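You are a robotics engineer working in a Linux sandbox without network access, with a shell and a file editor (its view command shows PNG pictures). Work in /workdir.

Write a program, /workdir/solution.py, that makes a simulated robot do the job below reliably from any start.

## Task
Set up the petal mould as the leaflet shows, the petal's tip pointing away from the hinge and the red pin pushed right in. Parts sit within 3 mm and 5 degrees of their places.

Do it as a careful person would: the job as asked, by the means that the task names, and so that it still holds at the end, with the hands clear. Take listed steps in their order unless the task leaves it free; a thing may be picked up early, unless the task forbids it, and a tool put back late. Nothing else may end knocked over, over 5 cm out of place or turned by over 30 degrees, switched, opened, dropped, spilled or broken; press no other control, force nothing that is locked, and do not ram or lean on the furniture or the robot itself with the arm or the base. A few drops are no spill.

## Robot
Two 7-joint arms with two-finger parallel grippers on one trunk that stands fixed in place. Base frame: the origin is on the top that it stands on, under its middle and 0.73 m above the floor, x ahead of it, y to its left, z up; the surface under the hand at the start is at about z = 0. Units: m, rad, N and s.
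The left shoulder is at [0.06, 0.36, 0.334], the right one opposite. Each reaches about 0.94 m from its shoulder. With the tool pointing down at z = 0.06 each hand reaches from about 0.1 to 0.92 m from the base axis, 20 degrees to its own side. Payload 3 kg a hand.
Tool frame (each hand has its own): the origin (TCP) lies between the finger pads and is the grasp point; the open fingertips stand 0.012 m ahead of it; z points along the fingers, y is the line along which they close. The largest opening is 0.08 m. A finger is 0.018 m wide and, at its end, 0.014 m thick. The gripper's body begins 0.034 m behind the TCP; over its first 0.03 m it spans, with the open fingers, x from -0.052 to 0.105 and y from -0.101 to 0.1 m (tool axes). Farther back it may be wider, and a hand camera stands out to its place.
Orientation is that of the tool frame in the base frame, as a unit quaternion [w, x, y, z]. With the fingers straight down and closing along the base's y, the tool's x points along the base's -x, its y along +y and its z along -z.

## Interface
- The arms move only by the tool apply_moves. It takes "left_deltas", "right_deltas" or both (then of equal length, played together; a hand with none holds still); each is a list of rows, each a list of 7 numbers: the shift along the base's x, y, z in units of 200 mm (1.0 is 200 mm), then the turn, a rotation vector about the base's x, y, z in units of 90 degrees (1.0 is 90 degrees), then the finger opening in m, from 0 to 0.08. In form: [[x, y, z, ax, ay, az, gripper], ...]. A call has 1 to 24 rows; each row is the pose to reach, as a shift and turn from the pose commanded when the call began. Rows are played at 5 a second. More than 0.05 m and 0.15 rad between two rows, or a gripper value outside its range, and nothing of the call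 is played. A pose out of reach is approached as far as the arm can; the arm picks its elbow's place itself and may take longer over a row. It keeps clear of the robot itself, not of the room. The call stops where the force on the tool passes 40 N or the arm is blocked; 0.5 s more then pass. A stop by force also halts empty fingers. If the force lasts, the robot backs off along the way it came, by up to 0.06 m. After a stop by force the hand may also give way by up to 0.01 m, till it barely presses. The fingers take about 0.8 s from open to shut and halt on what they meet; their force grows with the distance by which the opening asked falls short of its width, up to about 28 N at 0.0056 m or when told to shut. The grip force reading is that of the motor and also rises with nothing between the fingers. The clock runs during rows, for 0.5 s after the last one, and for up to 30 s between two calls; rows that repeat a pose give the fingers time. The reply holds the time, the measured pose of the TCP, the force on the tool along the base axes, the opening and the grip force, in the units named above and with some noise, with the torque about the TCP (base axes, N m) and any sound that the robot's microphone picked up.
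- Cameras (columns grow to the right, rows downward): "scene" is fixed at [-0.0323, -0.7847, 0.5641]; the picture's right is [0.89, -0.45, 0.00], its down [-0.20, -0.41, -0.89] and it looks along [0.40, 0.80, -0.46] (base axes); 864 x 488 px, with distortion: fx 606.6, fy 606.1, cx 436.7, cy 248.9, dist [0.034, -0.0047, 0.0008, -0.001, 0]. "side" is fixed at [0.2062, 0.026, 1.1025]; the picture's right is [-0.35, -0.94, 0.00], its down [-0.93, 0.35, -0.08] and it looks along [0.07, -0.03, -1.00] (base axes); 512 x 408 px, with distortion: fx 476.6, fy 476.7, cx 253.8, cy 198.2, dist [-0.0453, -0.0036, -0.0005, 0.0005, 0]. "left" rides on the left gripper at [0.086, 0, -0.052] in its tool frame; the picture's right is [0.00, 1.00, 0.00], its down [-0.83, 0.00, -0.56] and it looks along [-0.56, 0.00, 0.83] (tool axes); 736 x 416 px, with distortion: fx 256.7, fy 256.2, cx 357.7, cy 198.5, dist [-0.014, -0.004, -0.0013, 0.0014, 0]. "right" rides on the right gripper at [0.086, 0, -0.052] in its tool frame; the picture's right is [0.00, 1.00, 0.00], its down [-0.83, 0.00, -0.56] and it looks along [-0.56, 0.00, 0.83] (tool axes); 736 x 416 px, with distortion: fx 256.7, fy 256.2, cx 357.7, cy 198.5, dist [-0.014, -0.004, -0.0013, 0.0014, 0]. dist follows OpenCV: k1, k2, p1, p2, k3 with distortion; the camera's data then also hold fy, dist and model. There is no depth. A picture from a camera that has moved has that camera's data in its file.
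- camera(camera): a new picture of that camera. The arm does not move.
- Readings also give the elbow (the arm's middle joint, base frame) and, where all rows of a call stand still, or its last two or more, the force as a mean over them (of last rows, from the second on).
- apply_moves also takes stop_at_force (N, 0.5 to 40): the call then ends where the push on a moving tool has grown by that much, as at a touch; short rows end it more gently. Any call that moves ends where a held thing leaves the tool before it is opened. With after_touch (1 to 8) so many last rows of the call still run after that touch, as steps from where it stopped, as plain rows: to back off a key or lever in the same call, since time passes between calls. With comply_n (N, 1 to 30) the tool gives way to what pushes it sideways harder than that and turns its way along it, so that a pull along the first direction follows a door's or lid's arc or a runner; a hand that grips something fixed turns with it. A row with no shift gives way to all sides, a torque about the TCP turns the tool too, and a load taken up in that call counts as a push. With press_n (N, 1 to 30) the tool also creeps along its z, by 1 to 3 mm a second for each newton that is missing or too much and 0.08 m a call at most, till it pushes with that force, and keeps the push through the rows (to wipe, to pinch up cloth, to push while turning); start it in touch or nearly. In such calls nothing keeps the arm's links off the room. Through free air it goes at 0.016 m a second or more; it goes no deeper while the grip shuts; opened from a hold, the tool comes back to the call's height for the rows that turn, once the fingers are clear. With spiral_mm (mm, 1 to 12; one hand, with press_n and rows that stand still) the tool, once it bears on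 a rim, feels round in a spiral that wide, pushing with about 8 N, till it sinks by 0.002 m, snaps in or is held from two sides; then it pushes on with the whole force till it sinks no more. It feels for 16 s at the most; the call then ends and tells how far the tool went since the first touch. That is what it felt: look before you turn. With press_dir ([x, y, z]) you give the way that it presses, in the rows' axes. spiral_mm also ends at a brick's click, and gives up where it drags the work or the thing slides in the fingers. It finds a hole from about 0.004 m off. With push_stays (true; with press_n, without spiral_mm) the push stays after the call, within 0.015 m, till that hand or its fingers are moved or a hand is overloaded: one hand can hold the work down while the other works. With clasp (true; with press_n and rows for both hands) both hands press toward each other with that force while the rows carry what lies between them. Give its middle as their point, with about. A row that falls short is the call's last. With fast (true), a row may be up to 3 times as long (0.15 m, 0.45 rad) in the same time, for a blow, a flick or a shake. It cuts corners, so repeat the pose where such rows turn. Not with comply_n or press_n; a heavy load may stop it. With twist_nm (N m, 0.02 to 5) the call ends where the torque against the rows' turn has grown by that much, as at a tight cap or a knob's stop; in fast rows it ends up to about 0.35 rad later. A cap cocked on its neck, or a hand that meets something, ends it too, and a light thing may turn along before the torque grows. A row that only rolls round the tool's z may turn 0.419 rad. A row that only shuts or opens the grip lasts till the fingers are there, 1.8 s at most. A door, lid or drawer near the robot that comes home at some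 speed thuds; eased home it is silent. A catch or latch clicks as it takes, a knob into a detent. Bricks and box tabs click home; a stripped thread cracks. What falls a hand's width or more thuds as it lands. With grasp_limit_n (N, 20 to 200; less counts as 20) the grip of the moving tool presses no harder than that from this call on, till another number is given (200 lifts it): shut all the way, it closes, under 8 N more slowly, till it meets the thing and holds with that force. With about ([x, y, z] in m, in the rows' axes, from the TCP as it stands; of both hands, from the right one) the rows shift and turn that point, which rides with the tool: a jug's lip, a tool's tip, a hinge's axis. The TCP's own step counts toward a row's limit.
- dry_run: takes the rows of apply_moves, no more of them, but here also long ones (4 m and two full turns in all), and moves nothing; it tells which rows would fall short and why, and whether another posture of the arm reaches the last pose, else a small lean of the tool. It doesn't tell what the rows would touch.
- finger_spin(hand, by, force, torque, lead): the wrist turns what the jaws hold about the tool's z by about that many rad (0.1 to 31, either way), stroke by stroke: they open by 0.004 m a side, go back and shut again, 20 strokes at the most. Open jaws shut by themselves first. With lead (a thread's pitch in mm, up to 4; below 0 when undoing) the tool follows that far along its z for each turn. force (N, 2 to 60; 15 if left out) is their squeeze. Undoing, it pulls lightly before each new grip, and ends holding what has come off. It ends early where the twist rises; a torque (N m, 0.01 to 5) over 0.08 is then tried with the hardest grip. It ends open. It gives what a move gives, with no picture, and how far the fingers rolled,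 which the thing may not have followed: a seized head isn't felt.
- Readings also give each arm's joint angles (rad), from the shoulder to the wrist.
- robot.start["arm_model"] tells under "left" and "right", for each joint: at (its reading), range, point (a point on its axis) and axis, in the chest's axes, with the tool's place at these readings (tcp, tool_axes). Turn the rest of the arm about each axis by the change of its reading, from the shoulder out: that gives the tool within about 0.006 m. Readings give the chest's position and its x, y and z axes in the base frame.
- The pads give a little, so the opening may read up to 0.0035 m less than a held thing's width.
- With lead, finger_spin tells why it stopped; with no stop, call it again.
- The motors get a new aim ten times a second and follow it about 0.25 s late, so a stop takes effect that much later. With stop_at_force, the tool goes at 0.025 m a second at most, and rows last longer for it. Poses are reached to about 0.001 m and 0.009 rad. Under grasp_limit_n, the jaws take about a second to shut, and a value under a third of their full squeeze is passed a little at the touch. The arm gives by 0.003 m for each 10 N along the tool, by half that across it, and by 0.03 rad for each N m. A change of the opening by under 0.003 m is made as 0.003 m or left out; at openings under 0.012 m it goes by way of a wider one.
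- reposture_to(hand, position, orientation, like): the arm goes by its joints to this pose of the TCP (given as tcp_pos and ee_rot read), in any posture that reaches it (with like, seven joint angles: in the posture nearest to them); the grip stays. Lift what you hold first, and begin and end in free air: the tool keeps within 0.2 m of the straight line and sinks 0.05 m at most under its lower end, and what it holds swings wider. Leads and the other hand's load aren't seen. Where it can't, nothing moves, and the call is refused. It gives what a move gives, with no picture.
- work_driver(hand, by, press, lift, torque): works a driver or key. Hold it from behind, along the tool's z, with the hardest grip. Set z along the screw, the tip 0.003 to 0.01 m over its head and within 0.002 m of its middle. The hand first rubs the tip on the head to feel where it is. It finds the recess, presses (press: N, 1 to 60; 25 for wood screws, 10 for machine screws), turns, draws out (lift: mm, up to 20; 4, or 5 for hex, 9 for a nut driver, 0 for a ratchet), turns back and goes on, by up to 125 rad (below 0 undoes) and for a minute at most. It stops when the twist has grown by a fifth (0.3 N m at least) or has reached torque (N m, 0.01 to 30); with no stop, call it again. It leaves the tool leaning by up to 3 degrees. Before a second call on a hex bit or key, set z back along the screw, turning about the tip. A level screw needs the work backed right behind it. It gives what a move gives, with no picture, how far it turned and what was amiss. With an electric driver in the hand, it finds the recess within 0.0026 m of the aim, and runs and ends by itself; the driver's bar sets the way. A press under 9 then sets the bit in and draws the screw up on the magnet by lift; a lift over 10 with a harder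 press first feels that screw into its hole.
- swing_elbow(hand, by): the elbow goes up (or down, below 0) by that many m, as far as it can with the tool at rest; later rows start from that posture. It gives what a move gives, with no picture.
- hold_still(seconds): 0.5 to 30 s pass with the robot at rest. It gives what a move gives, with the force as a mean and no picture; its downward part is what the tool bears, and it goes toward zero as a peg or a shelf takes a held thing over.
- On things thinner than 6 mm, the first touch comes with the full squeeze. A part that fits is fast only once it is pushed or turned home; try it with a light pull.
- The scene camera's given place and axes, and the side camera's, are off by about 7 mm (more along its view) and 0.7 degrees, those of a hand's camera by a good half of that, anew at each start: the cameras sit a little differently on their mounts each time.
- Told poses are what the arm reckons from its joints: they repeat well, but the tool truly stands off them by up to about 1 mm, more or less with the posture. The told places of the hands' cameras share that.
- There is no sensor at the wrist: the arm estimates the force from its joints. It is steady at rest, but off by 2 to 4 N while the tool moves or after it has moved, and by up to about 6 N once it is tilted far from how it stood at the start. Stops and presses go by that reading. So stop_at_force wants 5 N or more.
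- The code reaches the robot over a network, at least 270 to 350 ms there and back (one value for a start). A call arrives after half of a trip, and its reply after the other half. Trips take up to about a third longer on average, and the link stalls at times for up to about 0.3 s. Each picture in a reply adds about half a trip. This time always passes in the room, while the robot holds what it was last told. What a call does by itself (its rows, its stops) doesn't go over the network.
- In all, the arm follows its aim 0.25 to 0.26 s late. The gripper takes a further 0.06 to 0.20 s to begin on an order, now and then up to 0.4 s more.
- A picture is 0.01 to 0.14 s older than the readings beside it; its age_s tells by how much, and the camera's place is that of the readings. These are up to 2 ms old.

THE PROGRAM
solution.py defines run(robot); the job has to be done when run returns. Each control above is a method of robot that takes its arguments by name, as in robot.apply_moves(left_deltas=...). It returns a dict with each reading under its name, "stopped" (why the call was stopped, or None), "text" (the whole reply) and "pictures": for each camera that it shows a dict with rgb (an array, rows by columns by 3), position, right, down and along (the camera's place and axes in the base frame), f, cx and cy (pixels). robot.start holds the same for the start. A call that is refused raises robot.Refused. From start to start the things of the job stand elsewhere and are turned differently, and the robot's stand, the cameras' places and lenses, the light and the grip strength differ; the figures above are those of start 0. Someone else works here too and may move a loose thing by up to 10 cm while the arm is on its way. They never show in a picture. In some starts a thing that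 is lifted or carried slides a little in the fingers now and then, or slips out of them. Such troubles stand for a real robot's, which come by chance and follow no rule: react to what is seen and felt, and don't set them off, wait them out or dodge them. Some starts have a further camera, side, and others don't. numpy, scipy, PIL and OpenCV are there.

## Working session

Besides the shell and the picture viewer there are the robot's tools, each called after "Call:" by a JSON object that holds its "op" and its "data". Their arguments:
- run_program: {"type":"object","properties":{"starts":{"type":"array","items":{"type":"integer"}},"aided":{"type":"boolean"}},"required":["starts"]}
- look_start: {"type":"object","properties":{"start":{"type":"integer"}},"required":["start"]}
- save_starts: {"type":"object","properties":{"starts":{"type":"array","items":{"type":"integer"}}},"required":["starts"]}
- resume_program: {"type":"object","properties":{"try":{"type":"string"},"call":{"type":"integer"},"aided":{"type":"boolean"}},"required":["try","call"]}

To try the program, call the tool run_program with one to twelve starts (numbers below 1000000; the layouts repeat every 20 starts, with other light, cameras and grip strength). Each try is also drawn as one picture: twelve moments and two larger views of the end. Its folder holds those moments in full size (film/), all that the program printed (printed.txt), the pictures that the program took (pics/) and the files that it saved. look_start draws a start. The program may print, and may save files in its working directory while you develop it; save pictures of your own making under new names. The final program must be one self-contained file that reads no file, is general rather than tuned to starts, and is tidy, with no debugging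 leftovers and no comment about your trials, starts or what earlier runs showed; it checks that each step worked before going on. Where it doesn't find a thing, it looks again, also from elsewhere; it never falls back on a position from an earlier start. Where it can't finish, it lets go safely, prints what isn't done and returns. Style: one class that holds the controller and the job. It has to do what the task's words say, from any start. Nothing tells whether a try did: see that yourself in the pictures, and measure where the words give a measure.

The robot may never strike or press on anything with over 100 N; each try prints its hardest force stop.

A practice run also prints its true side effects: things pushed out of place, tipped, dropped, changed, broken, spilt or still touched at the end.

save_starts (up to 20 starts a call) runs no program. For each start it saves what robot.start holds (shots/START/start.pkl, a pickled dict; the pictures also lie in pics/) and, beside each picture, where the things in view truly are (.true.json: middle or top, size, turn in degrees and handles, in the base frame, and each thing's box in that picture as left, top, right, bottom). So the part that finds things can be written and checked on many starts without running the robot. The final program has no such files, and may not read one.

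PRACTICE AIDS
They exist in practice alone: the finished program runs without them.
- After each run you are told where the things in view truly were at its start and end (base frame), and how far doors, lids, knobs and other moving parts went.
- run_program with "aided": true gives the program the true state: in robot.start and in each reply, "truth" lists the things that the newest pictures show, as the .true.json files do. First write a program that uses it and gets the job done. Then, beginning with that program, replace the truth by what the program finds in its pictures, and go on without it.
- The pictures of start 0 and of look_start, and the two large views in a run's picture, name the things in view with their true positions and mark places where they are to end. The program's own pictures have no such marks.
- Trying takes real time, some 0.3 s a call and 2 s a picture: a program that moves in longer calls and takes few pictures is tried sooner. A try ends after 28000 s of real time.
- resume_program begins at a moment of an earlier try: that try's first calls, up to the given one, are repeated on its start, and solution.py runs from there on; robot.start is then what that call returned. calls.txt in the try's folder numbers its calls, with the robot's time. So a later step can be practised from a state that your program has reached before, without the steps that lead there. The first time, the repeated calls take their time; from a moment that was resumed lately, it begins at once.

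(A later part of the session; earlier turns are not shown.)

```bash
cd /workdir; python3 -c "
import json,glob
for i in range(20):
    d={}
    for f in glob.glob(f'shots/{i}/pics/*.true.json'):
        j=json.load(open(f))
        L=j if isinstance(j,list) else j.get('things',j)
        for t in L:
            d[t['name']]=t
    print('---',i)
    for n in sorted(d):
        t=dict(d[n]); t.pop('box',None); t.pop('name')
        print('  ',n,t)
" | head -230
```

```text
--- 0
   blue craft board {'centre': [0.35, 0.03, 0.014], 'size': [0.82, 0.34, 0.027], 'yaw': -90.0, 'tilt': 0, 'foot_top_z': [0.0, 0.027]}
   drain grid {'centre': [0.365, 0.32, 0.023], 'size': [0.14, 0.056, 0.008], 'yaw': -90.0, 'tilt': 0, 'foot_top_z': [0.019, 0.027]}
   hinge pin {'centre': [0.452, -0.07, 0.027], 'size': [0.018, 0.018, 0.064], 'yaw': -90.0, 'tilt': 90, 'foot_top_z': [0.018, 0.036]}
   iron weight {'centre': [0.387, -0.123, 0.022], 'size': [0.044, 0.044, 0.026], 'yaw': 161.0, 'tilt': 0, 'foot_top_z': [0.009, 0.035]}
   petal deckle {'centre': [0.527, 0.335, 0.018], 'size': [0.14, 0.056, 0.02], 'yaw': 148.0, 'tilt': 6, 'foot_top_z': [0.0, 0.037]}
   petal mould leaflet {'centre': [0.625, 0.03, 0.133], 'size': [0.42, 0.193, 0.265], 'yaw': -90.0, 'tilt': 0, 'foot_top_z': [0.0, 0.265]}
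   petal plunger {'centre': [0.424, 0.034, 0.033], 'size': [0.11, 0.043, 0.048], 'yaw': 84.0, 'tilt': 0, 'foot_top_z': [0.009, 0.057]}
   press lever {'centre': [0.433, -0.343, 0.03], 'size': [0.212, 0.016, 0.042], 'yaw': -84.0, 'tilt': 0, 'foot_top_z': [0.009, 0.051]}
   wire sieve plate {'centre': [0.365, -0.26, 0.022], 'size': [0.14, 0.056, 0.006], 'yaw': -90.0, 'tilt': 0, 'foot_top_z': [0.019, 0.025]}
--- 1
   blue craft board {'centre': [0.35, 0.03, 0.014], 'size': [0.82, 0.34, 0.027], 'yaw': -90.0, 'tilt': 0, 'foot_top_z': [0.0, 0.027]}
   drain grid {'centre': [0.365, 0.32, 0.023], 'size': [0.14, 0.056, 0.008], 'yaw': -90.0, 'tilt': 0, 'foot_top_z': [0.019, 0.027]}
   hinge pin {'centre': [0.452, -0.07, 0.027], 'size': [0.018, 0.018, 0.064], 'yaw': -90.0, 'tilt': 90, 'foot_top_z': [0.018, 0.036]}
   iron weight {'centre': [0.485, 0.226, 0.022], 'size': [0.044, 0.044, 0.026], 'yaw': 119.0, 'tilt': 0, 'foot_top_z': [0.009, 0.035]}
   mould base {'centre': [0.275, 0.035, 0.063], 'size': [0.26, 0.11, 0.108], 'yaw': -90.0, 'tilt': 0, 'foot_top_z': [0.009, 0.117]}
   petal deckle {'centre': [0.489, 0.36, 0.019], 'size': [0.14, 0.056, 0.02], 'yaw': 126.0, 'tilt': 0, 'foot_top_z': [0.009, 0.029]}
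   petal mould leaflet {'centre': [0.625, 0.03, 0.133], 'size': [0.42, 0.193, 0.265], 'yaw': -90.0, 'tilt': 0, 'foot_top_z': [0.0, 0.265]}
   petal plunger {'centre': [0.435, 0.101, 0.033], 'size': [0.11, 0.043, 0.048], 'yaw': 167.0, 'tilt': 0, 'foot_top_z': [0.009, 0.057]}
   press lever {'centre': [0.527, -0.269, 0.03], 'size': [0.212, 0.016, 0.042], 'yaw': 179.0, 'tilt': 5, 'foot_top_z': [0.0, 0.059]}
   wire sieve plate {'centre': [0.365, -0.26, 0.022], 'size': [0.14, 0.056, 0.006], 'yaw': -90.0, 'tilt': 0, 'foot_top_z': [0.019, 0.025]}
--- 2
   blue craft board {'centre': [0.35, 0.03, 0.014], 'size': [0.82, 0.34, 0.027], 'yaw': -90.0, 'tilt': 0, 'foot_top_z': [0.0, 0.027]}
   drain grid {'centre': [0.365, 0.32, 0.023], 'size': [0.14, 0.056, 0.008], 'yaw': -90.0, 'tilt': 0, 'foot_top_z': [0.019, 0.027]}
   hinge pin {'centre': [0.452, -0.07, 0.027], 'size': [0.018, 0.018, 0.064], 'yaw': -90.0, 'tilt': 90, 'foot_top_z': [0.018, 0.036]}
   iron weight {'centre': [0.39, 0.01, 0.022], 'size': [0.044, 0.044, 0.026], 'yaw': 81.0, 'tilt': 0, 'foot_top_z': [0.009, 0.035]}
   mould base {'centre': [0.275, 0.035, 0.063], 'size': [0.26, 0.11, 0.108], 'yaw': -90.0, 'tilt': 0, 'foot_top_z': [0.009, 0.117]}
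   petal deckle {'centre': [0.525, 0.361, 0.018], 'size': [0.14, 0.056, 0.02], 'yaw': -39.0, 'tilt': 7, 'foot_top_z': [0.0, 0.037]}
   petal mould leaflet {'centre': [0.628, 0.001, 0.133], 'size': [0.42, 0.193, 0.265], 'yaw': -91.0, 'tilt': 0, 'foot_top_z': [0.0, 0.265]}
   petal plunger {'centre': [0.313, 0.206, 0.033], 'size': [0.11, 0.043, 0.048], 'yaw': -173.0, 'tilt': 0, 'foot_top_z': [0.009, 0.057]}
   press lever {'centre': [0.492, -0.315, 0.03], 'size': [0.212, 0.016, 0.042], 'yaw': -135.0, 'tilt': 0, 'foot_top_z': [0.009, 0.051]}
   wire sieve plate {'centre': [0.365, -0.26, 0.022], 'size': [0.14, 0.056, 0.006], 'yaw': -90.0, 'tilt': 0, 'foot_top_z': [0.019, 0.025]}
--- 3
   blue craft board {'centre': [0.35, -0.02, 0.014], 'size': [0.82, 0.34, 0.027], 'yaw': -90.0, 'tilt': 0, 'foot_top_z': [0.0, 0.027]}
   drain grid {'centre': [0.365, 0.27, 0.023], 'size': [0.14, 0.056, 0.008], 'yaw': -90.0, 'tilt': 0, 'foot_top_z': [0.019, 0.027]}
   hinge pin {'centre': [0.452, -0.12, 0.027], 'size': [0.018, 0.018, 0.064], 'yaw': -90.0, 'tilt': 90, 'foot_top_z': [0.018, 0.036]}
   iron weight {'centre': [0.413, -0.02, 0.022], 'size': [0.044, 0.044, 0.026], 'yaw': 148.0, 'tilt': 0, 'foot_top_z': [0.009, 0.035]}
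   petal deckle {'centre': [0.51, 0.326, 0.019], 'size': [0.14, 0.056, 0.02], 'yaw': 134.0, 'tilt': 0, 'foot_top_z': [0.009, 0.029]}
   petal mould leaflet {'centre': [0.627, -0.009, 0.133], 'size': [0.42, 0.193, 0.265], 'yaw': -90.0, 'tilt': 0, 'foot_top_z': [0.0, 0.265]}
   petal plunger {'centre': [0.393, 0.107, 0.033], 'size': [0.11, 0.043, 0.048], 'yaw': 119.0, 'tilt': 0, 'foot_top_z': [0.009, 0.057]}
   press lever {'centre': [0.463, -0.294, 0.03], 'size': [0.212, 0.016, 0.042], 'yaw': 66.0, 'tilt': 0, 'foot_top_z': [0.009, 0.051]}
   wire sieve plate {'centre': [0.365, -0.31, 0.022], 'size': [0.14, 0.056, 0.006], 'yaw': -90.0, 'tilt': 0, 'foot_top_z': [0.019, 0.025]}
--- 4
   blue craft board {'centre': [0.35, 0.03, 0.014], 'size': [0.82, 0.34, 0.027], 'yaw': -90.0, 'tilt': 0, 'foot_top_z': [0.0, 0.027]}
   drain grid {'centre': [0.365, 0.32, 0.023], 'size': [0.14, 0.056, 0.008], 'yaw': -90.0, 'tilt': 0, 'foot_top_z': [0.019, 0.027]}
   hinge pin {'centre': [0.452, -0.07, 0.027], 'size': [0.018, 0.018, 0.064], 'yaw': -90.0, 'tilt': 90, 'foot_top_z': [0.018, 0.036]}
   iron weight {'centre': [0.389, -0.128, 0.022], 'size': [0.044, 0.044, 0.026], 'yaw': -14.0, 'tilt': 0, 'foot_top_z': [0.009, 0.035]}
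   petal deckle {'centre': [0.469, 0.322, 0.019], 'size': [0.14, 0.056, 0.02], 'yaw': 100.0, 'tilt': 0, 'foot_top_z': [0.009, 0.029]}
   petal mould leaflet {'centre': [0.625, 0.03, 0.133], 'size': [0.42, 0.193, 0.265], 'yaw': -90.0, 'tilt': 0, 'foot_top_z': [0.0, 0.265]}
   petal plunger {'centre': [0.424, 0.127, 0.033], 'size': [0.11, 0.043, 0.048], 'yaw': -64.0, 'tilt': 0, 'foot_top_z': [0.009, 0.057]}
   press lever {'centre': [0.447, -0.333, 0.03], 'size': [0.212, 0.016, 0.042], 'yaw': 106.0, 'tilt': 0, 'foot_top_z': [0.009, 0.051]}
   wire sieve plate {'centre': [0.365, -0.26, 0.022], 'size': [0.14, 0.056, 0.006], 'yaw': -90.0, 'tilt': 0, 'foot_top_z': [0.019, 0.025]}
--- 5
   blue craft board {'centre': [0.35, 0.03, 0.014], 'size': [0.82, 0.34, 0.027], 'yaw': -90.0, 'tilt': 0, 'foot_top_z': [0.0, 0.027]}
   drain grid {'centre': [0.365, 0.32, 0.023], 'size': [0.14, 0.056, 0.008], 'yaw': -90.0, 'tilt': 0, 'foot_top_z': [0.019, 0.027]}
   hinge pin {'centre': [0.452, -0.07, 0.027], 'size': [0.018, 0.018, 0.064], 'yaw': -90.0, 'tilt': 90, 'foot_top_z': [0.018, 0.036]}
   iron weight {'centre': [0.416, -0.01, 0.022], 'size': [0.044, 0.044, 0.026], 'yaw': -99.0, 'tilt': 0, 'foot_top_z': [0.009, 0.035]}
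   mould base {'centre': [0.275, 0.035, 0.063], 'size': [0.26, 0.11, 0.108], 'yaw': -90.0, 'tilt': 0, 'foot_top_z': [0.009, 0.117]}
   petal deckle {'centre': [0.478, 0.338, 0.019], 'size': [0.14, 0.056, 0.02], 'yaw': 46.0, 'tilt': 0, 'foot_top_z': [0.009, 0.029]}
   petal mould leaflet {'centre': [0.625, 0.03, 0.133], 'size': [0.42, 0.193, 0.265], 'yaw': -90.0, 'tilt': 0, 'foot_top_z': [0.0, 0.265]}
   petal plunger {'centre': [0.413, 0.148, 0.033], 'size': [0.11, 0.043, 0.048], 'yaw': -117.0, 'tilt': 0, 'foot_top_z': [0.009, 0.057]}
   press lever {'centre': [0.48, -0.205, 0.03], 'size': [0.212, 0.016, 0.042], 'yaw': 76.0, 'tilt': 0, 'foot_top_z': [0.009, 0.051]}
   wire sieve plate {'centre': [0.365, -0.26, 0.022], 'size': [0.14, 0.056, 0.006], 'yaw': -90.0, 'tilt': 0, 'foot_top_z': [0.019, 0.025]}
--- 6
   drain grid {'centre': [0.365, 0.32, 0.023], 'size': [0.14, 0.056, 0.008], 'yaw': -90.0, 'tilt': 0, 'foot_top_z': [0.019, 0.027]}
   hinge pin {'centre': [0.452, -0.07, 0.027], 'size': [0.018, 0.018, 0.064], 'yaw': -90.0, 'tilt': 90, 'foot_top_z': [0.018, 0.036]}
   iron weight {'centre': [0.372, 0.157, 0.022], 'size': [0.044, 0.044, 0.026], 'yaw': -169.0, 'tilt': 0, 'foot_top_z': [0.009, 0.035]}
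   petal deckle {'centre': [0.523, 0.318, 0.019], 'size': [0.14, 0.056, 0.02], 'yaw': -11.0, 'tilt': 7, 'foot_top_z': [0.0, 0.037]}
   petal mould leaflet {'centre': [0.635, 0.05, 0.133], 'size': [0.42, 0.193, 0.265], 'yaw': -89.0, 'tilt': 0, 'foot_top_z': [0.0, 0.265]}
   petal plunger {'centre': [0.453, 0.046, 0.033], 'size': [0.11, 0.043, 0.048], 'yaw': 103.0, 'tilt': 0, 'foot_top_z': [0.009, 0.057]}
   press lever {'centre': [0.447, -0.329, 0.03], 'size': [0.212, 0.016, 0.042], 'yaw': 93.0, 'tilt': 0, 'foot_top_z': [0.009, 0.051]}
   wire sieve plate {'centre': [0.365, -0.26, 0.022], 'size': [0.14, 0.056, 0.006], 'yaw': -90.0, 'tilt': 0, 'foot_top_z': [0.019, 0.025]}
--- 7
   blue craft board {'centre': [0.35, 0.03, 0.014], 'size': [0.82, 0.34, 0.027], 'yaw': -90.0, 'tilt': 0, 'foot_top_z': [0.0, 0.027]}
   drain grid {'centre': [0.365, 0.32, 0.023], 'size': [0.14, 0.056, 0.008], 'yaw': -90.0, 'tilt': 0, 'foot_top_z': [0.019, 0.027]}
   hinge pin {'centre': [0.452, -0.07, 0.027], 'size': [0.018, 0.018, 0.064], 'yaw': -90.0, 'tilt': 90, 'foot_top_z': [0.018, 0.036]}
   iron weight {'centre': [0.431, 0.24, 0.022], 'size': [0.044, 0.044, 0.026], 'yaw': -94.0, 'tilt': 0, 'foot_top_z': [0.009, 0.035]}
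   petal deckle {'centre': [0.498, 0.392, 0.019], 'size': [0.14, 0.056, 0.02], 'yaw': -46.0, 'tilt': 0, 'foot_top_z': [0.009, 0.029]}
   petal mould leaflet {'centre': [0.625, 0.03, 0.133], 'size': [0.42, 0.193, 0.265], 'yaw': -90.0, 'tilt': 0, 'foot_top_z': [0.0, 0.265]}
   petal plunger {'centre': [0.439, 0.075, 0.033], 'size': [0.11, 0.043, 0.048], 'yaw': 55.0, 'tilt': 0, 'foot_top_z': [0.009, 0.057]}
   press lever {'centre': [0.479, -0.334, 0.03], 'size': [0.212, 0.016, 0.042], 'yaw': 93.0, 'tilt': 0, 'foot_top_z': [0.009, 0.051]}
   wire sieve plate {'centre': [0.365, -0.26, 0.022], 'size': [0.14, 0.056, 0.006], 'yaw': -90.0, 'tilt': 0, 'foot_top_z': [0.019, 0.025]}
--- 8
   blue craft board {'centre': [0.35, 0.03, 0.014], 'size': [0.82, 0.34, 0.027], 'yaw': -90.0, 'tilt': 0, 'foot_top_z': [0.0, 0.027]}
   drain grid {'centre': [0.365, 0.32, 0.023], 'size': [0.14, 0.056, 0.008], 'yaw': -90.0, 'tilt': 0, 'foot_top_z': [0.019, 0.027]}
   hinge pin {'centre': [0.452, -0.07, 0.027], 'size': [0.018, 0.018, 0.064], 'yaw': -90.0, 'tilt': 90, 'foot_top_z': [0.018, 0.036]}
   iron weight {'centre': [0.418, -0.007, 0.022], 'size': [0.044, 0.044, 0.026], 'yaw': -102.0, 'tilt': 0, 'foot_top_z': [0.009, 0.035]}
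   petal deckle {'centre': [0.438, 0.328, 0.019], 'size': [0.14, 0.056, 0.02], 'yaw': 88.0, 'tilt': 0, 'foot_top_z': [0.009, 0.029]}
   petal mould leaflet {'centre': [0.632, 0.118, 0.133], 'size': [0.42, 0.193, 0.265], 'yaw': -91.0, 'tilt': 0, 'foot_top_z': [0.0, 0.265]}
   petal plunger {'centre': [0.437, 0.09, 0.033], 'size': [0.11, 0.043, 0.048], 'yaw': -153.0, 'tilt': 0, 'foot_top_z': [0.009, 0.057]}
   press lever {'centre': [0.456, -0.319, 0.03], 'size': [0.212, 0.016, 0.042], 'yaw': 80.0, 'tilt': 0, 'foot_top_z': [0.009, 0.051]}
   wire sieve plate {'centre': [0.365, -0.26, 0.022], 'size': [0.14, 0.056, 0.006], 'yaw': -90.0, 'tilt': 0, 'foot_top_z': [0.019, 0.025]}
--- 9
   blue craft board {'centre': [0.35, 0.03, 0.014], 'size': [0.82, 0.34, 0.027], 'yaw': -90.0, 'tilt': 0, 'foot_top_z': [0.0, 0.027]}
   drain grid {'centre': [0.365, 0.32, 0.023], 'size': [0.14, 0.056, 0.008], 'yaw': -90.0, 'tilt': 0, 'foot_top_z': [0.019, 0.027]}
   hinge pin {'centre': [0.452, -0.07, 0.027], 'size': [0.018, 0.018, 0.064], 'yaw': -90.0, 'tilt': 90, 'foot_top_z': [0.018, 0.036]}
   iron weight {'centre': [0.402, -0.146, 0.022], 'size': [0.044, 0.044, 0.026], 'yaw': 74.0, 'tilt': 0, 'foot_top_z': [0.009, 0.035]}
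   petal deckle {'centre': [0.512, 0.379, 0.019], 'size': [0.14, 0.056, 0.02], 'yaw': -45.0, 'tilt': 0, 'foot_top_z': [0.009, 0.029]}
   petal mould leaflet {'centre': [0.625, 0.03, 0.133], 'size': [0.42, 0.193, 0.265], 'yaw': -90.0, 'tilt': 0, 'foot_top_z': [0.0, 0.265]}
   petal plunger {'centre': [0.408, 0.166, 0.033], 'size': [0.11, 0.043, 0.048], 'yaw': 69.0, 'tilt': 0, 'foot_top_z': [0.009, 0.057]}
   press lever {'centre': [0.528, -0.308, 0.029], 'size': [0.212, 0.016, 0.042], 'yaw': 2.0, 'tilt': 5, 'foot_top_z': [0.0, 0.059]}
   wire sieve plate {'centre': [0.365, -0.26, 0.022], 'size': [0.14, 0.056, 0.006], 'yaw': -90.0, 'tilt': 0, 'foot_top_z': [0.019, 0.025]}
--- 10
   blue craft board {'centre': [0.35, 0.03, 0.014], 'size': [0.82, 0.34, 0.027], 'yaw': -90.0, 'tilt': 0, 'foot_top_z': [0.0, 0.027]}
   drain grid {'centre': [0.365, 0.32, 0.023], 'size': [0.14, 0.056, 0.008], 'yaw': -90.0, 'tilt': 0, 'foot_top_z': [0.019, 0.027]}
   hinge pin {'centre': [0.452, -0.07, 0.027], 'size': [0.018, 0.018, 0.064], 'yaw': -90.0, 'tilt': 90, 'foot_top_z': [0.018, 0.036]}
   iron weight {'centre': [0.38, 0.038, 0.022], 'size': [0.044, 0.044, 0.026], 'yaw': 165.0, 'tilt': 0, 'foot_top_z': [0.009, 0.035]}
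   petal deckle {'centre': [0.484, 0.333, 0.019], 'size': [0.14, 0.056, 0.02], 'yaw': 143.0, 'tilt': 0, 'foot_top_z': [0.009, 0.029]}
   petal mould leaflet {'centre': [0.625, 0.03, 0.133], 'size': [0.42, 0.193, 0.265], 'yaw': -90.0, 'tilt': 0, 'foot_top_z': [0.0, 0.265]}
   petal plunger {'centre': [0.446, 0.16, 0.033], 'size': [0.11, 0.043, 0.048], 'yaw': -170.0, 'tilt': 0, 'foot_top_z': [0.009, 0.057]}
   press lever {'centre': [0.465, -0.247, 0.03], 'size': [0.212, 0.016, 0.042], 'yaw': -90.0, 'tilt': 0, 'foot_top_z': [0.009, 0.051]}
   wire sieve plate {'centre': [0.365, -0.26, 0.022], 'size': [0.14, 0.056, 0.006], 'yaw': -90.0, 'tilt': 0, 'foot_top_z': [0.019, 0.025]}
--- 11
   blue craft board {'centre': [0.35, 0.03, 0.014], 'size': [0.82, 0.34, 0.027], 'yaw': -90.0, 'tilt': 0, 'foot_top_z': [0.0, 0.027]}
   drain grid {'centre': [0.365, 0.32, 0.023], 'size': [0.14, 0.056, 0.008], 'yaw': -90.0, 'tilt': 0, 'foot_top_z': [0.019, 0.027]}
   hinge pin {'centre': [0.452, -0.07, 0.027], 'size': [0.018, 0.018, 0.064], 'yaw': -90.0, 'tilt': 90, 'foot_top_z': [0.018, 0.036]}
   iron weight {'centre': [0.41, -0.137, 0.022], 'size': [0.044, 0.044, 0.026], 'yaw': 121.0, 'tilt': 0, 'foot_top_z': [0.009, 0.035]}
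   mould base {'centre': [0.275, 0.035, 0.063], 'size': [0.26, 0.11, 0.108], 'yaw': -90.0, 'tilt': 0, 'foot_top_z': [0.009, 0.117]}
   petal deckle {'centre': [0.49, 0.38, 0.019], 'size': [0.14, 0.056, 0.02], 'yaw': 39.0, 'tilt': 0, 'foot_top_z': [0.009, 0.029]}
   petal mould leaflet {'centre': [0.63, 0.005, 0.133], 'size': [0.42, 0.193, 0.265], 'yaw': -90.0, 'tilt': 0, 'foot_top_z': [0.0, 0.265]}
   petal plunger {'centre': [0.45, 0.052, 0.033], 'size': [0.11, 0.043, 0.048], 'yaw': 33.0, 'tilt': 0, 'foot_top_z': [0.009, 0.057]}
   press lever {'centre': [0.463, -0.307, 0.03], 'size': [0.212, 0.016, 0.042], 'yaw': 91.0, 'tilt': 0, 'foot_top_z': [0.009, 0.051]}
   wire sieve plate {'centre': [0.365, -0.26, 0.022], 'size': [0.14, 0.056, 0.006], 'yaw': -90.0, 'tilt': 0, 'foot_top_z': [0.019, 0.025]}
--- 12
   blue craft board {'centre': [0.35, 0.03, 0.014], 'size': [0.82, 0.34, 0.027], 'yaw': -90.0, 'tilt': 0, 'foot_top_z': [0.0, 0.027]}
   drain grid {'centre': [0.365, 0.32, 0.023], 'size': [0.14, 0.056, 0.008], 'yaw': -90.0, 'tilt': 0, 'foot_top_z': [0.019, 0.027]}
   hinge pin {'centre': [0.452, -0.07, 0.027], 'size': [0.018, 0.018, 0.064], 'yaw': -90.0, 'tilt': 90, 'foot_top_z': [0.018, 0.036]}
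   iron weight {'centre': [0.406, -0.015, 0.022], 'size': [0.044, 0.044, 0.026], 'yaw': 144.0, 'tilt': 0, 'foot_top_z': [0.009, 0.035]}
   petal deckle {'centre': [0.477, 0.332, 0.019], 'size': [0.14, 0.056, 0.02], 'yaw': -124.0, 'tilt': 0, 'foot_top_z': [0.009, 0.029]}
   petal mould leaflet {'centre': [0.625, 0.03, 0.133], 'size': [0.42, 0.193, 0.265], 'yaw': -90.0, 'tilt': 0, 'foot_top_z': [0.0, 0.265]}
   petal plunger {'centre': [0.411, 0.088, 0.033], 'size': [0.11, 0.043, 0.048], 'yaw': -157.0, 'tilt': 0, 'foot_top_z': [0.009, 0.057]}
   press lever {'centre': [0.443, -0.2, 0.03], 'size': [0.212, 0.016, 0.042], 'yaw': 87.0, 'tilt': 0, 'foot_top_z': [0.009, 0.051]}
   wire sieve plate {'centre': [0.365, -0.26, 0.022], 'size': [0.14, 0.056, 0.006], 'yaw': -90.0, 'tilt': 0, 'foot_top_z': [0.019, 0.025]}
--- 13
   blue craft board {'centre': [0.35, 0.03, 0.014], 'size': [0.82, 0.34, 0.027], 'yaw': -90.0, 'tilt': 0, 'foot_top_z': [0.0, 0.027]}
   drain grid {'centre': [0.365, 0.32, 0.023], 'size': [0.14, 0.056, 0.008], 'yaw': -90.0, 'tilt': 0, 'foot_top_z': [0.019, 0.027]}
   hinge pin {'centre': [0.452, -0.07, 0.027], 'size': [0.018, 0.018, 0.064], 'yaw': -90.0, 'tilt': 90, 'foot_top_z': [0.018, 0.036]}
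   iron weight {'centre': [0.394, -0.023, 0.022], 'size': [0.044, 0.044, 0.026], 'yaw': -180.0, 'tilt': 0, 'foot_top_z': [0.009, 0.035]}
   mould base {'centre': [0.275, 0.035, 0.063], 'size': [0.26, 0.11, 0.108], 'yaw': -90.0, 'tilt': 0, 'foot_top_z': [0.009, 0.117]}
   petal deckle {'centre': [0.494, 0.335, 0.019], 'size': [0.14, 0.056, 0.02], 'yaw': -96.0, 'tilt': 0, 'foot_top_z': [0.009, 0.029]}
   petal mould leaflet {'centre': [0.631, 0.028, 0.133], 'size': [0.42, 0.193, 0.265], 'yaw': -90.0, 'tilt': 0, 'foot_top_z': [0.0, 0.265]}
   petal plunger {'centre': [0.408, 0.082, 0.033], 'size': [0.11, 0.043, 0.048], 'yaw': -51.0, 'tilt': 0, 'foot_top_z': [0.009, 0.057]}
   press lever {'centre': [0.437, -0.345, 0.03], 'size': [0.212, 0.016, 0.042], 'yaw': 78.0, 'tilt': 0, 'foot_top_z': [0.009, 0.051]}
   wire sieve plate {'centre': [0.365, -0.26, 0.022], 'size': [0.14, 0.056, 0.006], 'yaw': -90.0, 'tilt': 0, 'foot_top_z': [0.019, 0.025]}
--- 14
   blue craft board {'centre': [0.35, 0.03, 0.014], 'size': [0.82, 0.34, 0.027], 'yaw': -90.0, 'tilt': 0, 'foot_top_z': [0.0, 0.027]}
   drain grid {'centre': [0.365, 0.32, 0.023], 'size': [0.14, 0.056, 0.008], 'yaw': -90.0, 'tilt': 0, 'foot_top_z': [0.019, 0.027]}
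   hinge pin {'centre': [0.452, -0.07, 0.027], 'size': [0.018, 0.018, 0.064], 'yaw': -90.0, 'tilt': 90, 'foot_top_z': [0.018, 0.036]}
   iron weight {'centre': [0.487, -0.011, 0.022], 'size': [0.044, 0.044, 0.026], 'yaw': -70.0, 'tilt': 0, 'foot_top_z': [0.009, 0.035]}
   mould base {'centre': [0.275, 0.035, 0.063], 'size': [0.26, 0.11, 0.108], 'yaw': -90.0, 'tilt': 0, 'foot_top_z': [0.009, 0.117]}
   petal deckle {'centre': [0.486, 0.326, 0.019], 'size': [0.14, 0.056, 0.02], 'yaw': 51.0, 'tilt': 0, 'foot_top_z': [0.009, 0.029]}
   petal mould leaflet {'centre': [0.625, 0.03, 0.133], 'size': [0.42, 0.193, 0.265], 'yaw': -90.0, 'tilt': 0, 'foot_top_z': [0.0, 0.265]}
   petal plunger {'centre': [0.45, 0.129, 0.033], 'size': [0.11, 0.043, 0.048], 'yaw': -90.0, 'tilt': 0, 'foot_top_z': [0.009, 0.057]}
   press lever {'centre': [0.465, -0.247, 0.03], 'size': [0.212, 0.016, 0.042], 'yaw': -90.0, 'tilt': 0, 'foot_top_z': [0.009, 0.051]}
   wire sieve plate {'centre': [0.365, -0.26, 0.022], 'size': [0.14, 0.056, 0.006], 'yaw': -90.0, 'tilt': 0, 'foot_top_z': [0.019, 0.025]}
--- 15
   blue craft board {'centre': [0.35, 0.03, 0.014], 'size': [0.82, 0.34, 0.027], 'yaw': -90.0, 'tilt': 0, 'foot_top_z': [0.0, 0.027]}
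   drain grid {'centre': [0.365, 0.32, 0.023], 'size': [0.14, 0.056, 0.008], 'yaw': -90.0, 'tilt': 0, 'foot_top_z': [0.019, 0.027]}
   hinge pin {'centre': [0.452, -0.07, 0.027], 'size': [0.018, 0.018, 0.064], 'yaw': -90.0, 'tilt': 90, 'foot_top_z': [0.018, 0.036]}
   iron weight {'centre': [0.403, 0.007, 0.022], 'size': [0.044, 0.044, 0.026], 'yaw': 81.0, 'tilt': 0, 'foot_top_z': [0.009, 0.035]}
   mould base {'centre': [0.275, 0.035, 0.063], 'size': [0.26, 0.11, 0.108], 'yaw': -90.0, 'tilt': 0, 'foot_top_z': [0.009, 0.117]}
   petal deckle {'centre': [0.474, 0.379, 0.019], 'size': [0.14, 0.056, 0.02], 'yaw': -120.0, 'tilt': 0, 'foot_top_z': [0.009, 0.029]}
   petal mould leaflet {'centre': [0.634, 0.0, 0.133], 'size': [0.42, 0.193, 0.265], 'yaw': -91.0, 'tilt': 0, 'foot_top_z': [0.0, 0.265]}
   petal plunger {'centre': [0.397, 0.116, 0.033], 'size': [0.11, 0.043, 0.048], 'yaw': 132.0, 'tilt': 0, 'foot_top_z': [0.009, 0.057]}
   press lever {'centre': [0.465, -0.247, 0.03], 'size': [0.212, 0.016, 0.042], 'yaw': -90.0, 'tilt': 0, 'foot_top_z': [0.009, 0.051]}
   wire sieve plate {'centre': [0.365, -0.26, 0.022], 'size': [0.14, 0.056, 0.006], 'yaw': -90.0, 'tilt': 0, 'foot_top_z': [0.019, 0.025]}
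--- 16
   blue craft board {'centre': [0.35, 0.13, 0.014], 'size': [0.82, 0.34, 0.027], 'yaw': -90.0, 'tilt': 0, 'foot_top_z': [0.0, 0.027]}
   drain grid {'centre': [0.365, 0.42, 0.023], 'size': [0.14, 0.056, 0.008], 'yaw': -90.0, 'tilt': 0, 'foot_top_z': [0.019, 0.027]}
   hinge pin {'centre': [0.452, 0.03, 0.027], 'size': [0.018, 0.018, 0.064], 'yaw': -90.0, 'tilt': 90, 'foot_top_z': [0.018, 0.036]}
   iron weight {'centre': [0.364, -0.045, 0.022], 'size': [0.044, 0.044, 0.026], 'yaw': -83.0, 'tilt': 0, 'foot_top_z': [0.009, 0.035]}
   petal deckle {'centre': [0.472, 0.462, 0.019], 'size': [0.14, 0.056, 0.02], 'yaw': 73.0, 'tilt': 0, 'foot_top_z': [0.009, 0.029]}
   petal mould leaflet {'centre': [0.625, 0.13, 0.133], 'size': [0.42, 0.193, 0.265], 'yaw': -90.0, 'tilt': 0, 'foot_top_z': [0.0, 0.265]}
   petal plunger {'centre': [0.389, 0.239, 0.033], 'size': [0.11, 0.043, 0.048], 'yaw': 69.0, 'tilt': 0, 'foot_top_z': [0.009, 0.057]}
   press lever {'centre': [0.511, -0.173, 0.03], 'size': [0.212, 0.016, 0.042], 'yaw': 143.0, 'tilt': 0, 'foot_top_z': [0.009, 0.051]}
   wire sieve plate {'centre': [0.365, -0.16, 0.022], 'size': [0.14, 0.056, 0.006], 'yaw': -90.0, 'tilt': 0, 'foot_top_z': [0.019, 0.025]}
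--- 17
   blue craft board {'centre': [0.35, 0.03, 0.014], 'size': [0.82, 0.34, 0.027], 'yaw': -90.0, 'tilt': 0, 'foot_top_z': [0.0, 0.027]}
   drain grid {'centre': [0.365, 0.32, 0.023], 'size': [0.14, 0.056, 0.008], 'yaw': -90.0, 'tilt': 0, 'foot_top_z': [0.019, 0.027]}
   hinge pin {'centre': [0.452, -0.07, 0.027], 'size': [0.018, 0.018, 0.064], 'yaw': -90.0, 'tilt': 90, 'foot_top_z': [0.018, 0.036]}
   iron weight {'centre': [0.401, 0.031, 0.022], 'size': [0.044, 0.044, 0.026], 'yaw': 10.0, 'tilt': 0, 'foot_top_z': [0.009, 0.035]}
   mould base {'centre': [0.275, 0.035, 0.063], 'size': [0.26, 0.11, 0.108], 'yaw': -90.0, 'tilt': 0, 'foot_top_z': [0.009, 0.117]}
   petal deckle {'centre': [0.498, 0.356, 0.019], 'size': [0.14, 0.056, 0.02], 'yaw': 35.0, 'tilt': 0, 'foot_top_z': [0.009, 0.029]}
   petal mould leaflet {'centre': [0.628, 0.051, 0.133], 'size': [0.42, 0.193, 0.265], 'yaw': -89.0, 'tilt': 0, 'foot_top_z': [0.0, 0.265]}
   petal plunger {'centre': [0.429, 0.149, 0.033], 'size': [0.11, 0.043, 0.048], 'yaw': 89.0, 'tilt': 0, 'foot_top_z': [0.009, 0.057]}
   press lever {'centre': [0.492, -0.305, 0.03], 'size': [0.212, 0.016, 0.042], 'yaw': -96.0, 'tilt': 0, 'foot_top_z': [0.009, 0.051]}
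   wire sieve plate {'centre': [0.365, -0.26, 0.022], 'size': [0.14, 0.056, 0.006], 'yaw': -90.0, 'tilt': 0, 'foot_top_z': [0.019, 0.025]}
--- 18
   drain grid {'centre': [0.365, 0.32, 0.023], 'size': [0.14, 0.056, 0.008], 'yaw': -90.0, 'tilt': 0, 'foot_top_z': [0.019, 0.027]}
   hinge pin {'centre': [0.452, -0.07, 0.027], 'size': [0.018, 0.018, 0.064], 'yaw': -90.0, 'tilt': 90, 'foot_top_z': [0.018, 0.036]}
   iron weight {'centre': [0.326, -0.145, 0.022], 'size': [0.044, 0.044, 0.026], 'yaw': 87.0, 'tilt': 0, 'foot_top_z': [0.009, 0.035]}
   petal deckle {'centre': [0.465, 0.3, 0.019], 'size': [0.14, 0.056, 0.02], 'yaw': -90.0, 'tilt': 0, 'foot_top_z': [0.009, 0.029]}
   petal mould leaflet {'centre': [0.625, 0.03, 0.133], 'size': [0.42, 0.193, 0.265], 'yaw': -90.0, 'tilt': 0, 'foot_top_z': [0.0, 0.265]}
   petal plunger {'centre': [0.404, 0.11, 0.033], 'size': [0.11, 0.043, 0.048], 'yaw': 116.0, 'tilt': 0, 'foot_top_z': [0.009, 0.057]}
   press lever {'centre': [0.497, -0.293, 0.03], 'size': [0.212, 0.016, 0.042], 'yaw': -140.0, 'tilt': 0, 'foot_top_z': [0.009, 0.051]}
   wire sieve plate {'centre': [0.365, -0.26, 0.022], 'size': [0.14, 0.056, 0.006], 'yaw': -90.0, 'tilt': 0, 'foot_top_z': [0.019, 0.025]}
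--- 19
   drain grid {'centre': [0.365, 0.37, 0.023], 'size': [0.14, 0.056, 0.008], 'yaw': -90.0, 'tilt': 0, 'foot_top_z': [0.019, 0.027]}
   hinge pin {'centre': [0.452, -0.02, 0.027], 'size': [0.018, 0.018, 0.064], 'yaw': -90.0, 'tilt': 90, 'foot_top_z': [0.018, 0.036]}
   iron weight {'centre': [0.379, 0.009, 0.022], 'size': [0.044, 0.044, 0.026], 'yaw': -164.0, 'tilt': 0, 'foot_top_z': [0.009, 0.035]}
   petal deckle {'centre': [0.51, 0.423, 0.019], 'size': [0.14, 0.056, 0.02], 'yaw': -74.0, 'tilt': 0, 'foot_top_z': [0.009, 0.029]}
   petal mould leaflet {'centre': [0.625, 0.08, 0.133], 'size': [0.42, 0.193, 0.265], 'yaw': -90.0, 'tilt': 0, 'foot_top_z': [0.0, 0.265]}
   petal plunger {'centre': [0.447, 0.115, 0.033], 'size': [0.11, 0.043, 0.048], 'yaw': 53.0, 'tilt': 0, 'foot_top_z': [0.009, 0.057]}
   press lever {'centre': [0.426, -0.271, 0.03], 'size': [0.212, 0.016, 0.042], 'yaw': 85.0, 'tilt': 0, 'foot_top_z': [0.009, 0.051]}
   wire sieve plate {'centre': [0.365, -0.21, 0.022], 'size': [0.14, 0.056, 0.006], 'yaw': -90.0, 'tilt': 0, 'foot_top_z': [0.019, 0.025]}
```

```bash
cd /workdir; mkdir -p v; python3 -c "
import pickle,cv2,numpy as np
ims=[];sc=[]
for i in range(20):
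    s=pickle.load(open(f'shots/{i}/start.pkl','rb'))
    print(i,s['left_tcp_pos'],s['right_tcp_pos'],s['left_ee_rot'],s['right_ee_rot'],s['chest position'],list(s['pictures']), s['pictures']['scene']['position'], s['pictures']['side']['position'], s['pictures']['left']['f'],s['pictures']['right']['f'],s['pictures']['left']['rgb'].shape)
    ims.append(s['pictures']['side']['rgb'][:,:,::-1]); sc.append(s['pictures']['scene']['rgb'][:,:,::-1])
cv2.imwrite('v/side.png',np.vstack([np.hstack(ims[r*3:r*3+3]) for r in range(3)]))
cv2.imwrite('v/scene.png',np.vstack([np.hstack(sc[r*2:r*2+2]) for r in range(3)]))
s=pickle.load(open(f'shots/0/start.pkl','rb'))
r=s['pictures']['right']['rgb'][::-1,::-1,::-1]
cv2.imwrite('v/leaf.png',cv2.resize(r[120:400,0:480],None,fx=3.5,fy=3.5,interpolation=cv2.INTER_CUBIC))
"
```

```text
0 [0.5787, 0.3219, 0.3498] [0.6184, -0.1227, 0.3227] [0.0, 0.0, 1.0, 0.0] [0.0, 0.0, 1.0, 0.0] [0.0, 0.0001, 0.334] ['scene', 'right', 'left', 'side'] [-0.0323 -0.7847  0.5641] [0.2062 0.026  1.1025] 256.7 256.7 (416, 736, 3)
1 [0.5061, 0.442, 0.2902] [0.484, -0.0354, 0.3007] [0.0, 0.0, 1.0, 0.0] [0.0, 0.0, 1.0, 0.0] [-0.0001, -0.0001, 0.3338] ['scene', 'right', 'left', 'side'] [ 0.3322 -0.854   1.08  ] [-0.2284 -1.4838  0.5075] 256.7 256.7 (416, 736, 3)
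2 [0.5004, 0.3572, 0.3249] [0.5865, -0.1021, 0.2684] [0.0, 0.0, 1.0, 0.0] [0.001, 0.001, 1.0, 0.0] [-0.0002, -0.0001, 0.334] ['scene', 'right', 'left', 'side'] [ 0.1786 -0.7036  0.8065] [0.0654 0.0504 1.1166] 256.7 256.7 (416, 736, 3)
3 [0.5719, 0.2753, 0.3187] [0.5869, -0.1288, 0.3637] [0.0, 0.0, 1.0, 0.0] [0.0, 0.0, 1.0, 0.0] [0.0, 0.0001, 0.334] ['scene', 'right', 'left', 'side'] [ 0.2969 -0.591   0.8928] [0.0412 0.0186 1.0712] 256.7 256.7 (416, 736, 3)
4 [0.5339, 0.352, 0.3305] [0.6484, -0.141, 0.2741] [0.001, 0.0, 1.0, 0.0] [0.0, 0.0, 1.0, 0.0] [0.0002, 0.0003, 0.3341] ['scene', 'right', 'left', 'side'] [ 0.4135 -0.7303  0.7597] [-0.0396 -1.1894  0.4714] 256.7 256.7 (416, 736, 3)
5 [0.5437, 0.3375, 0.3386] [0.5591, -0.0618, 0.3247] [0.001, 0.0, 1.0, 0.0] [0.0, 0.0, 1.0, 0.0] [0.0001, 0.0001, 0.3341] ['scene', 'right', 'left', 'side'] [ 0.2057 -0.7335  0.6133] [-0.0564  0.0425  1.0078] 256.7 256.7 (416, 736, 3)
6 [0.4934, 0.4552, 0.2653] [0.633, -0.1567, 0.3617] [0.001, 0.001, 1.0, -0.001] [0.0, 0.0, 1.0, -0.001] [0.0002, 0.0, 0.3339] ['scene', 'right', 'left', 'side'] [ 0.1014 -0.6789  0.7801] [0.0623 0.1485 1.0783] 256.7 256.7 (416, 736, 3)
7 [0.4581, 0.4549, 0.3423] [0.6321, -0.001, 0.3239] [0.001, 0.0, 1.0, 0.0] [0.0, 0.0, 1.0, 0.0] [0.0001, -0.0, 0.334] ['scene', 'right', 'left', 'side'] [-0.0893  0.0104  0.8902] [0.1202 0.0294 1.1196] 256.7 256.7 (416, 736, 3)
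8 [0.4716, 0.3151, 0.3525] [0.5823, -0.176, 0.3006] [-0.001, 0.0, 1.0, 0.0] [0.0, 0.0, 1.0, 0.0] [0.0002, 0.0001, 0.3341] ['scene', 'right', 'left', 'side'] [ 0.4223 -0.6969  0.7947] [ 8.0000e-04 -6.2000e-02  1.0605e+00] 256.7 256.7 (416, 736, 3)
9 [0.5643, 0.3646, 0.263] [0.5621, -0.1888, 0.3237] [0.0, 0.0, 1.0, 0.0] [0.0, 0.0, 1.0, 0.0] [-0.0, -0.0001, 0.334] ['scene', 'right', 'left', 'side'] [ 0.0395 -0.7064  0.6767] [ 0.0748 -0.0034  1.1097] 256.7 256.7 (416, 736, 3)
10 [0.4568, 0.3952, 0.3102] [0.6498, -0.0687, 0.3085] [0.0, 0.0, 1.0, 0.0] [0.0, 0.0, 1.0, 0.0] [0.0, -0.0, 0.334] ['scene', 'right', 'left', 'side'] [ 0.3556 -0.6017  0.8013] [ 0.0503 -0.1088  1.0068] 256.7 256.7 (416, 736, 3)
11 [0.4525, 0.2583, 0.3442] [0.6735, -0.1389, 0.3293] [0.0, 0.001, 1.0, 0.0] [0.0, 0.0, 1.0, 0.0] [-0.0, 0.0001, 0.3339] ['scene', 'right', 'left', 'side'] [ 0.5474 -0.7181  0.7037] [-0.5476 -1.5449  1.3972] 256.7 256.7 (416, 736, 3)
12 [0.5215, 0.4453, 0.2732] [0.6532, -0.0423, 0.3238] [0.0, 0.0, 1.0, 0.0] [0.0, 0.0, 1.0, 0.0] [-0.0001, 0.0001, 0.3339] ['scene', 'right', 'left', 'side'] [ 0.4779 -0.5218  0.8422] [ 0.0188 -0.0229  1.011 ] 256.7 256.7 (416, 736, 3)
13 [0.4402, 0.264, 0.3331] [0.6426, -0.0887, 0.2953] [0.0, 0.0, 1.0, 0.0] [0.0, 0.0, 1.0, 0.0] [-0.0001, 0.0, 0.334] ['scene', 'right', 'left', 'side'] [ 0.4444 -0.5757  0.9247] [ 0.0349 -0.0289  1.0689] 256.7 256.7 (416, 736, 3)
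14 [0.4926, 0.2802, 0.2826] [0.5723, -0.0738, 0.3464] [0.0, 0.0, 1.0, 0.0] [0.0, 0.0, 1.0, 0.0] [0.0002, 0.0, 0.334] ['scene', 'right', 'left', 'side'] [ 0.5249 -0.6634  0.7045] [ 0.0871 -0.0045  1.0543] 256.7 256.7 (416, 736, 3)
15 [0.4775, 0.3635, 0.3545] [0.5543, -0.0338, 0.3109] [0.0, 0.0, 1.0, 0.0] [0.0, 0.0, 1.0, 0.0] [-0.0, 0.0001, 0.3338] ['scene', 'right', 'left', 'side'] [ 0.4751 -0.6906  0.6918] [0.0397 0.0934 1.0717] 256.7 256.7 (416, 736, 3)
16 [0.501, 0.4851, 0.2819] [0.5474, -0.0328, 0.3631] [-0.001, 0.001, 1.0, 0.0] [0.001, -0.001, 1.0, 0.0] [-0.0001, 0.0002, 0.334] ['scene', 'right', 'left', 'side'] [ 0.0609 -0.6132  0.7081] [-0.0079 -0.0637  1.0666] 256.7 256.7 (416, 736, 3)
17 [0.4782, 0.3338, 0.2718] [0.6122, -0.0855, 0.2647] [0.001, 0.001, 1.0, 0.0] [0.001, 0.002, 1.0, 0.0] [-0.0002, 0.0001, 0.334] ['scene', 'right', 'left', 'side'] [ 0.5482 -0.8831  1.0831] [0.0027 0.1248 1.058 ] 256.7 256.7 (416, 736, 3)
18 [0.5867, 0.3669, 0.2728] [0.5939, -0.148, 0.3497] [0.0, 0.0, 1.0, 0.0] [0.0, 0.0, 1.0, 0.0] [-0.0001, -0.0, 0.3341] ['scene', 'right', 'left', 'side'] [-0.089  -0.0079  0.8901] [ 0.1151 -0.0034  1.1107] 256.7 256.7 (416, 736, 3)
19 [0.4639, 0.4604, 0.2881] [0.6237, -0.0131, 0.3626] [0.0, -0.001, 1.0, 0.0] [0.0, 0.0, 1.0, 0.0] [-0.0001, 0.0001, 0.3341] ['scene', 'right', 'left', 'side'] [ 0.533  -0.7311  0.6449] [0.0863 0.0384 1.0998] 256.7 256.7 (416, 736, 3)
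```

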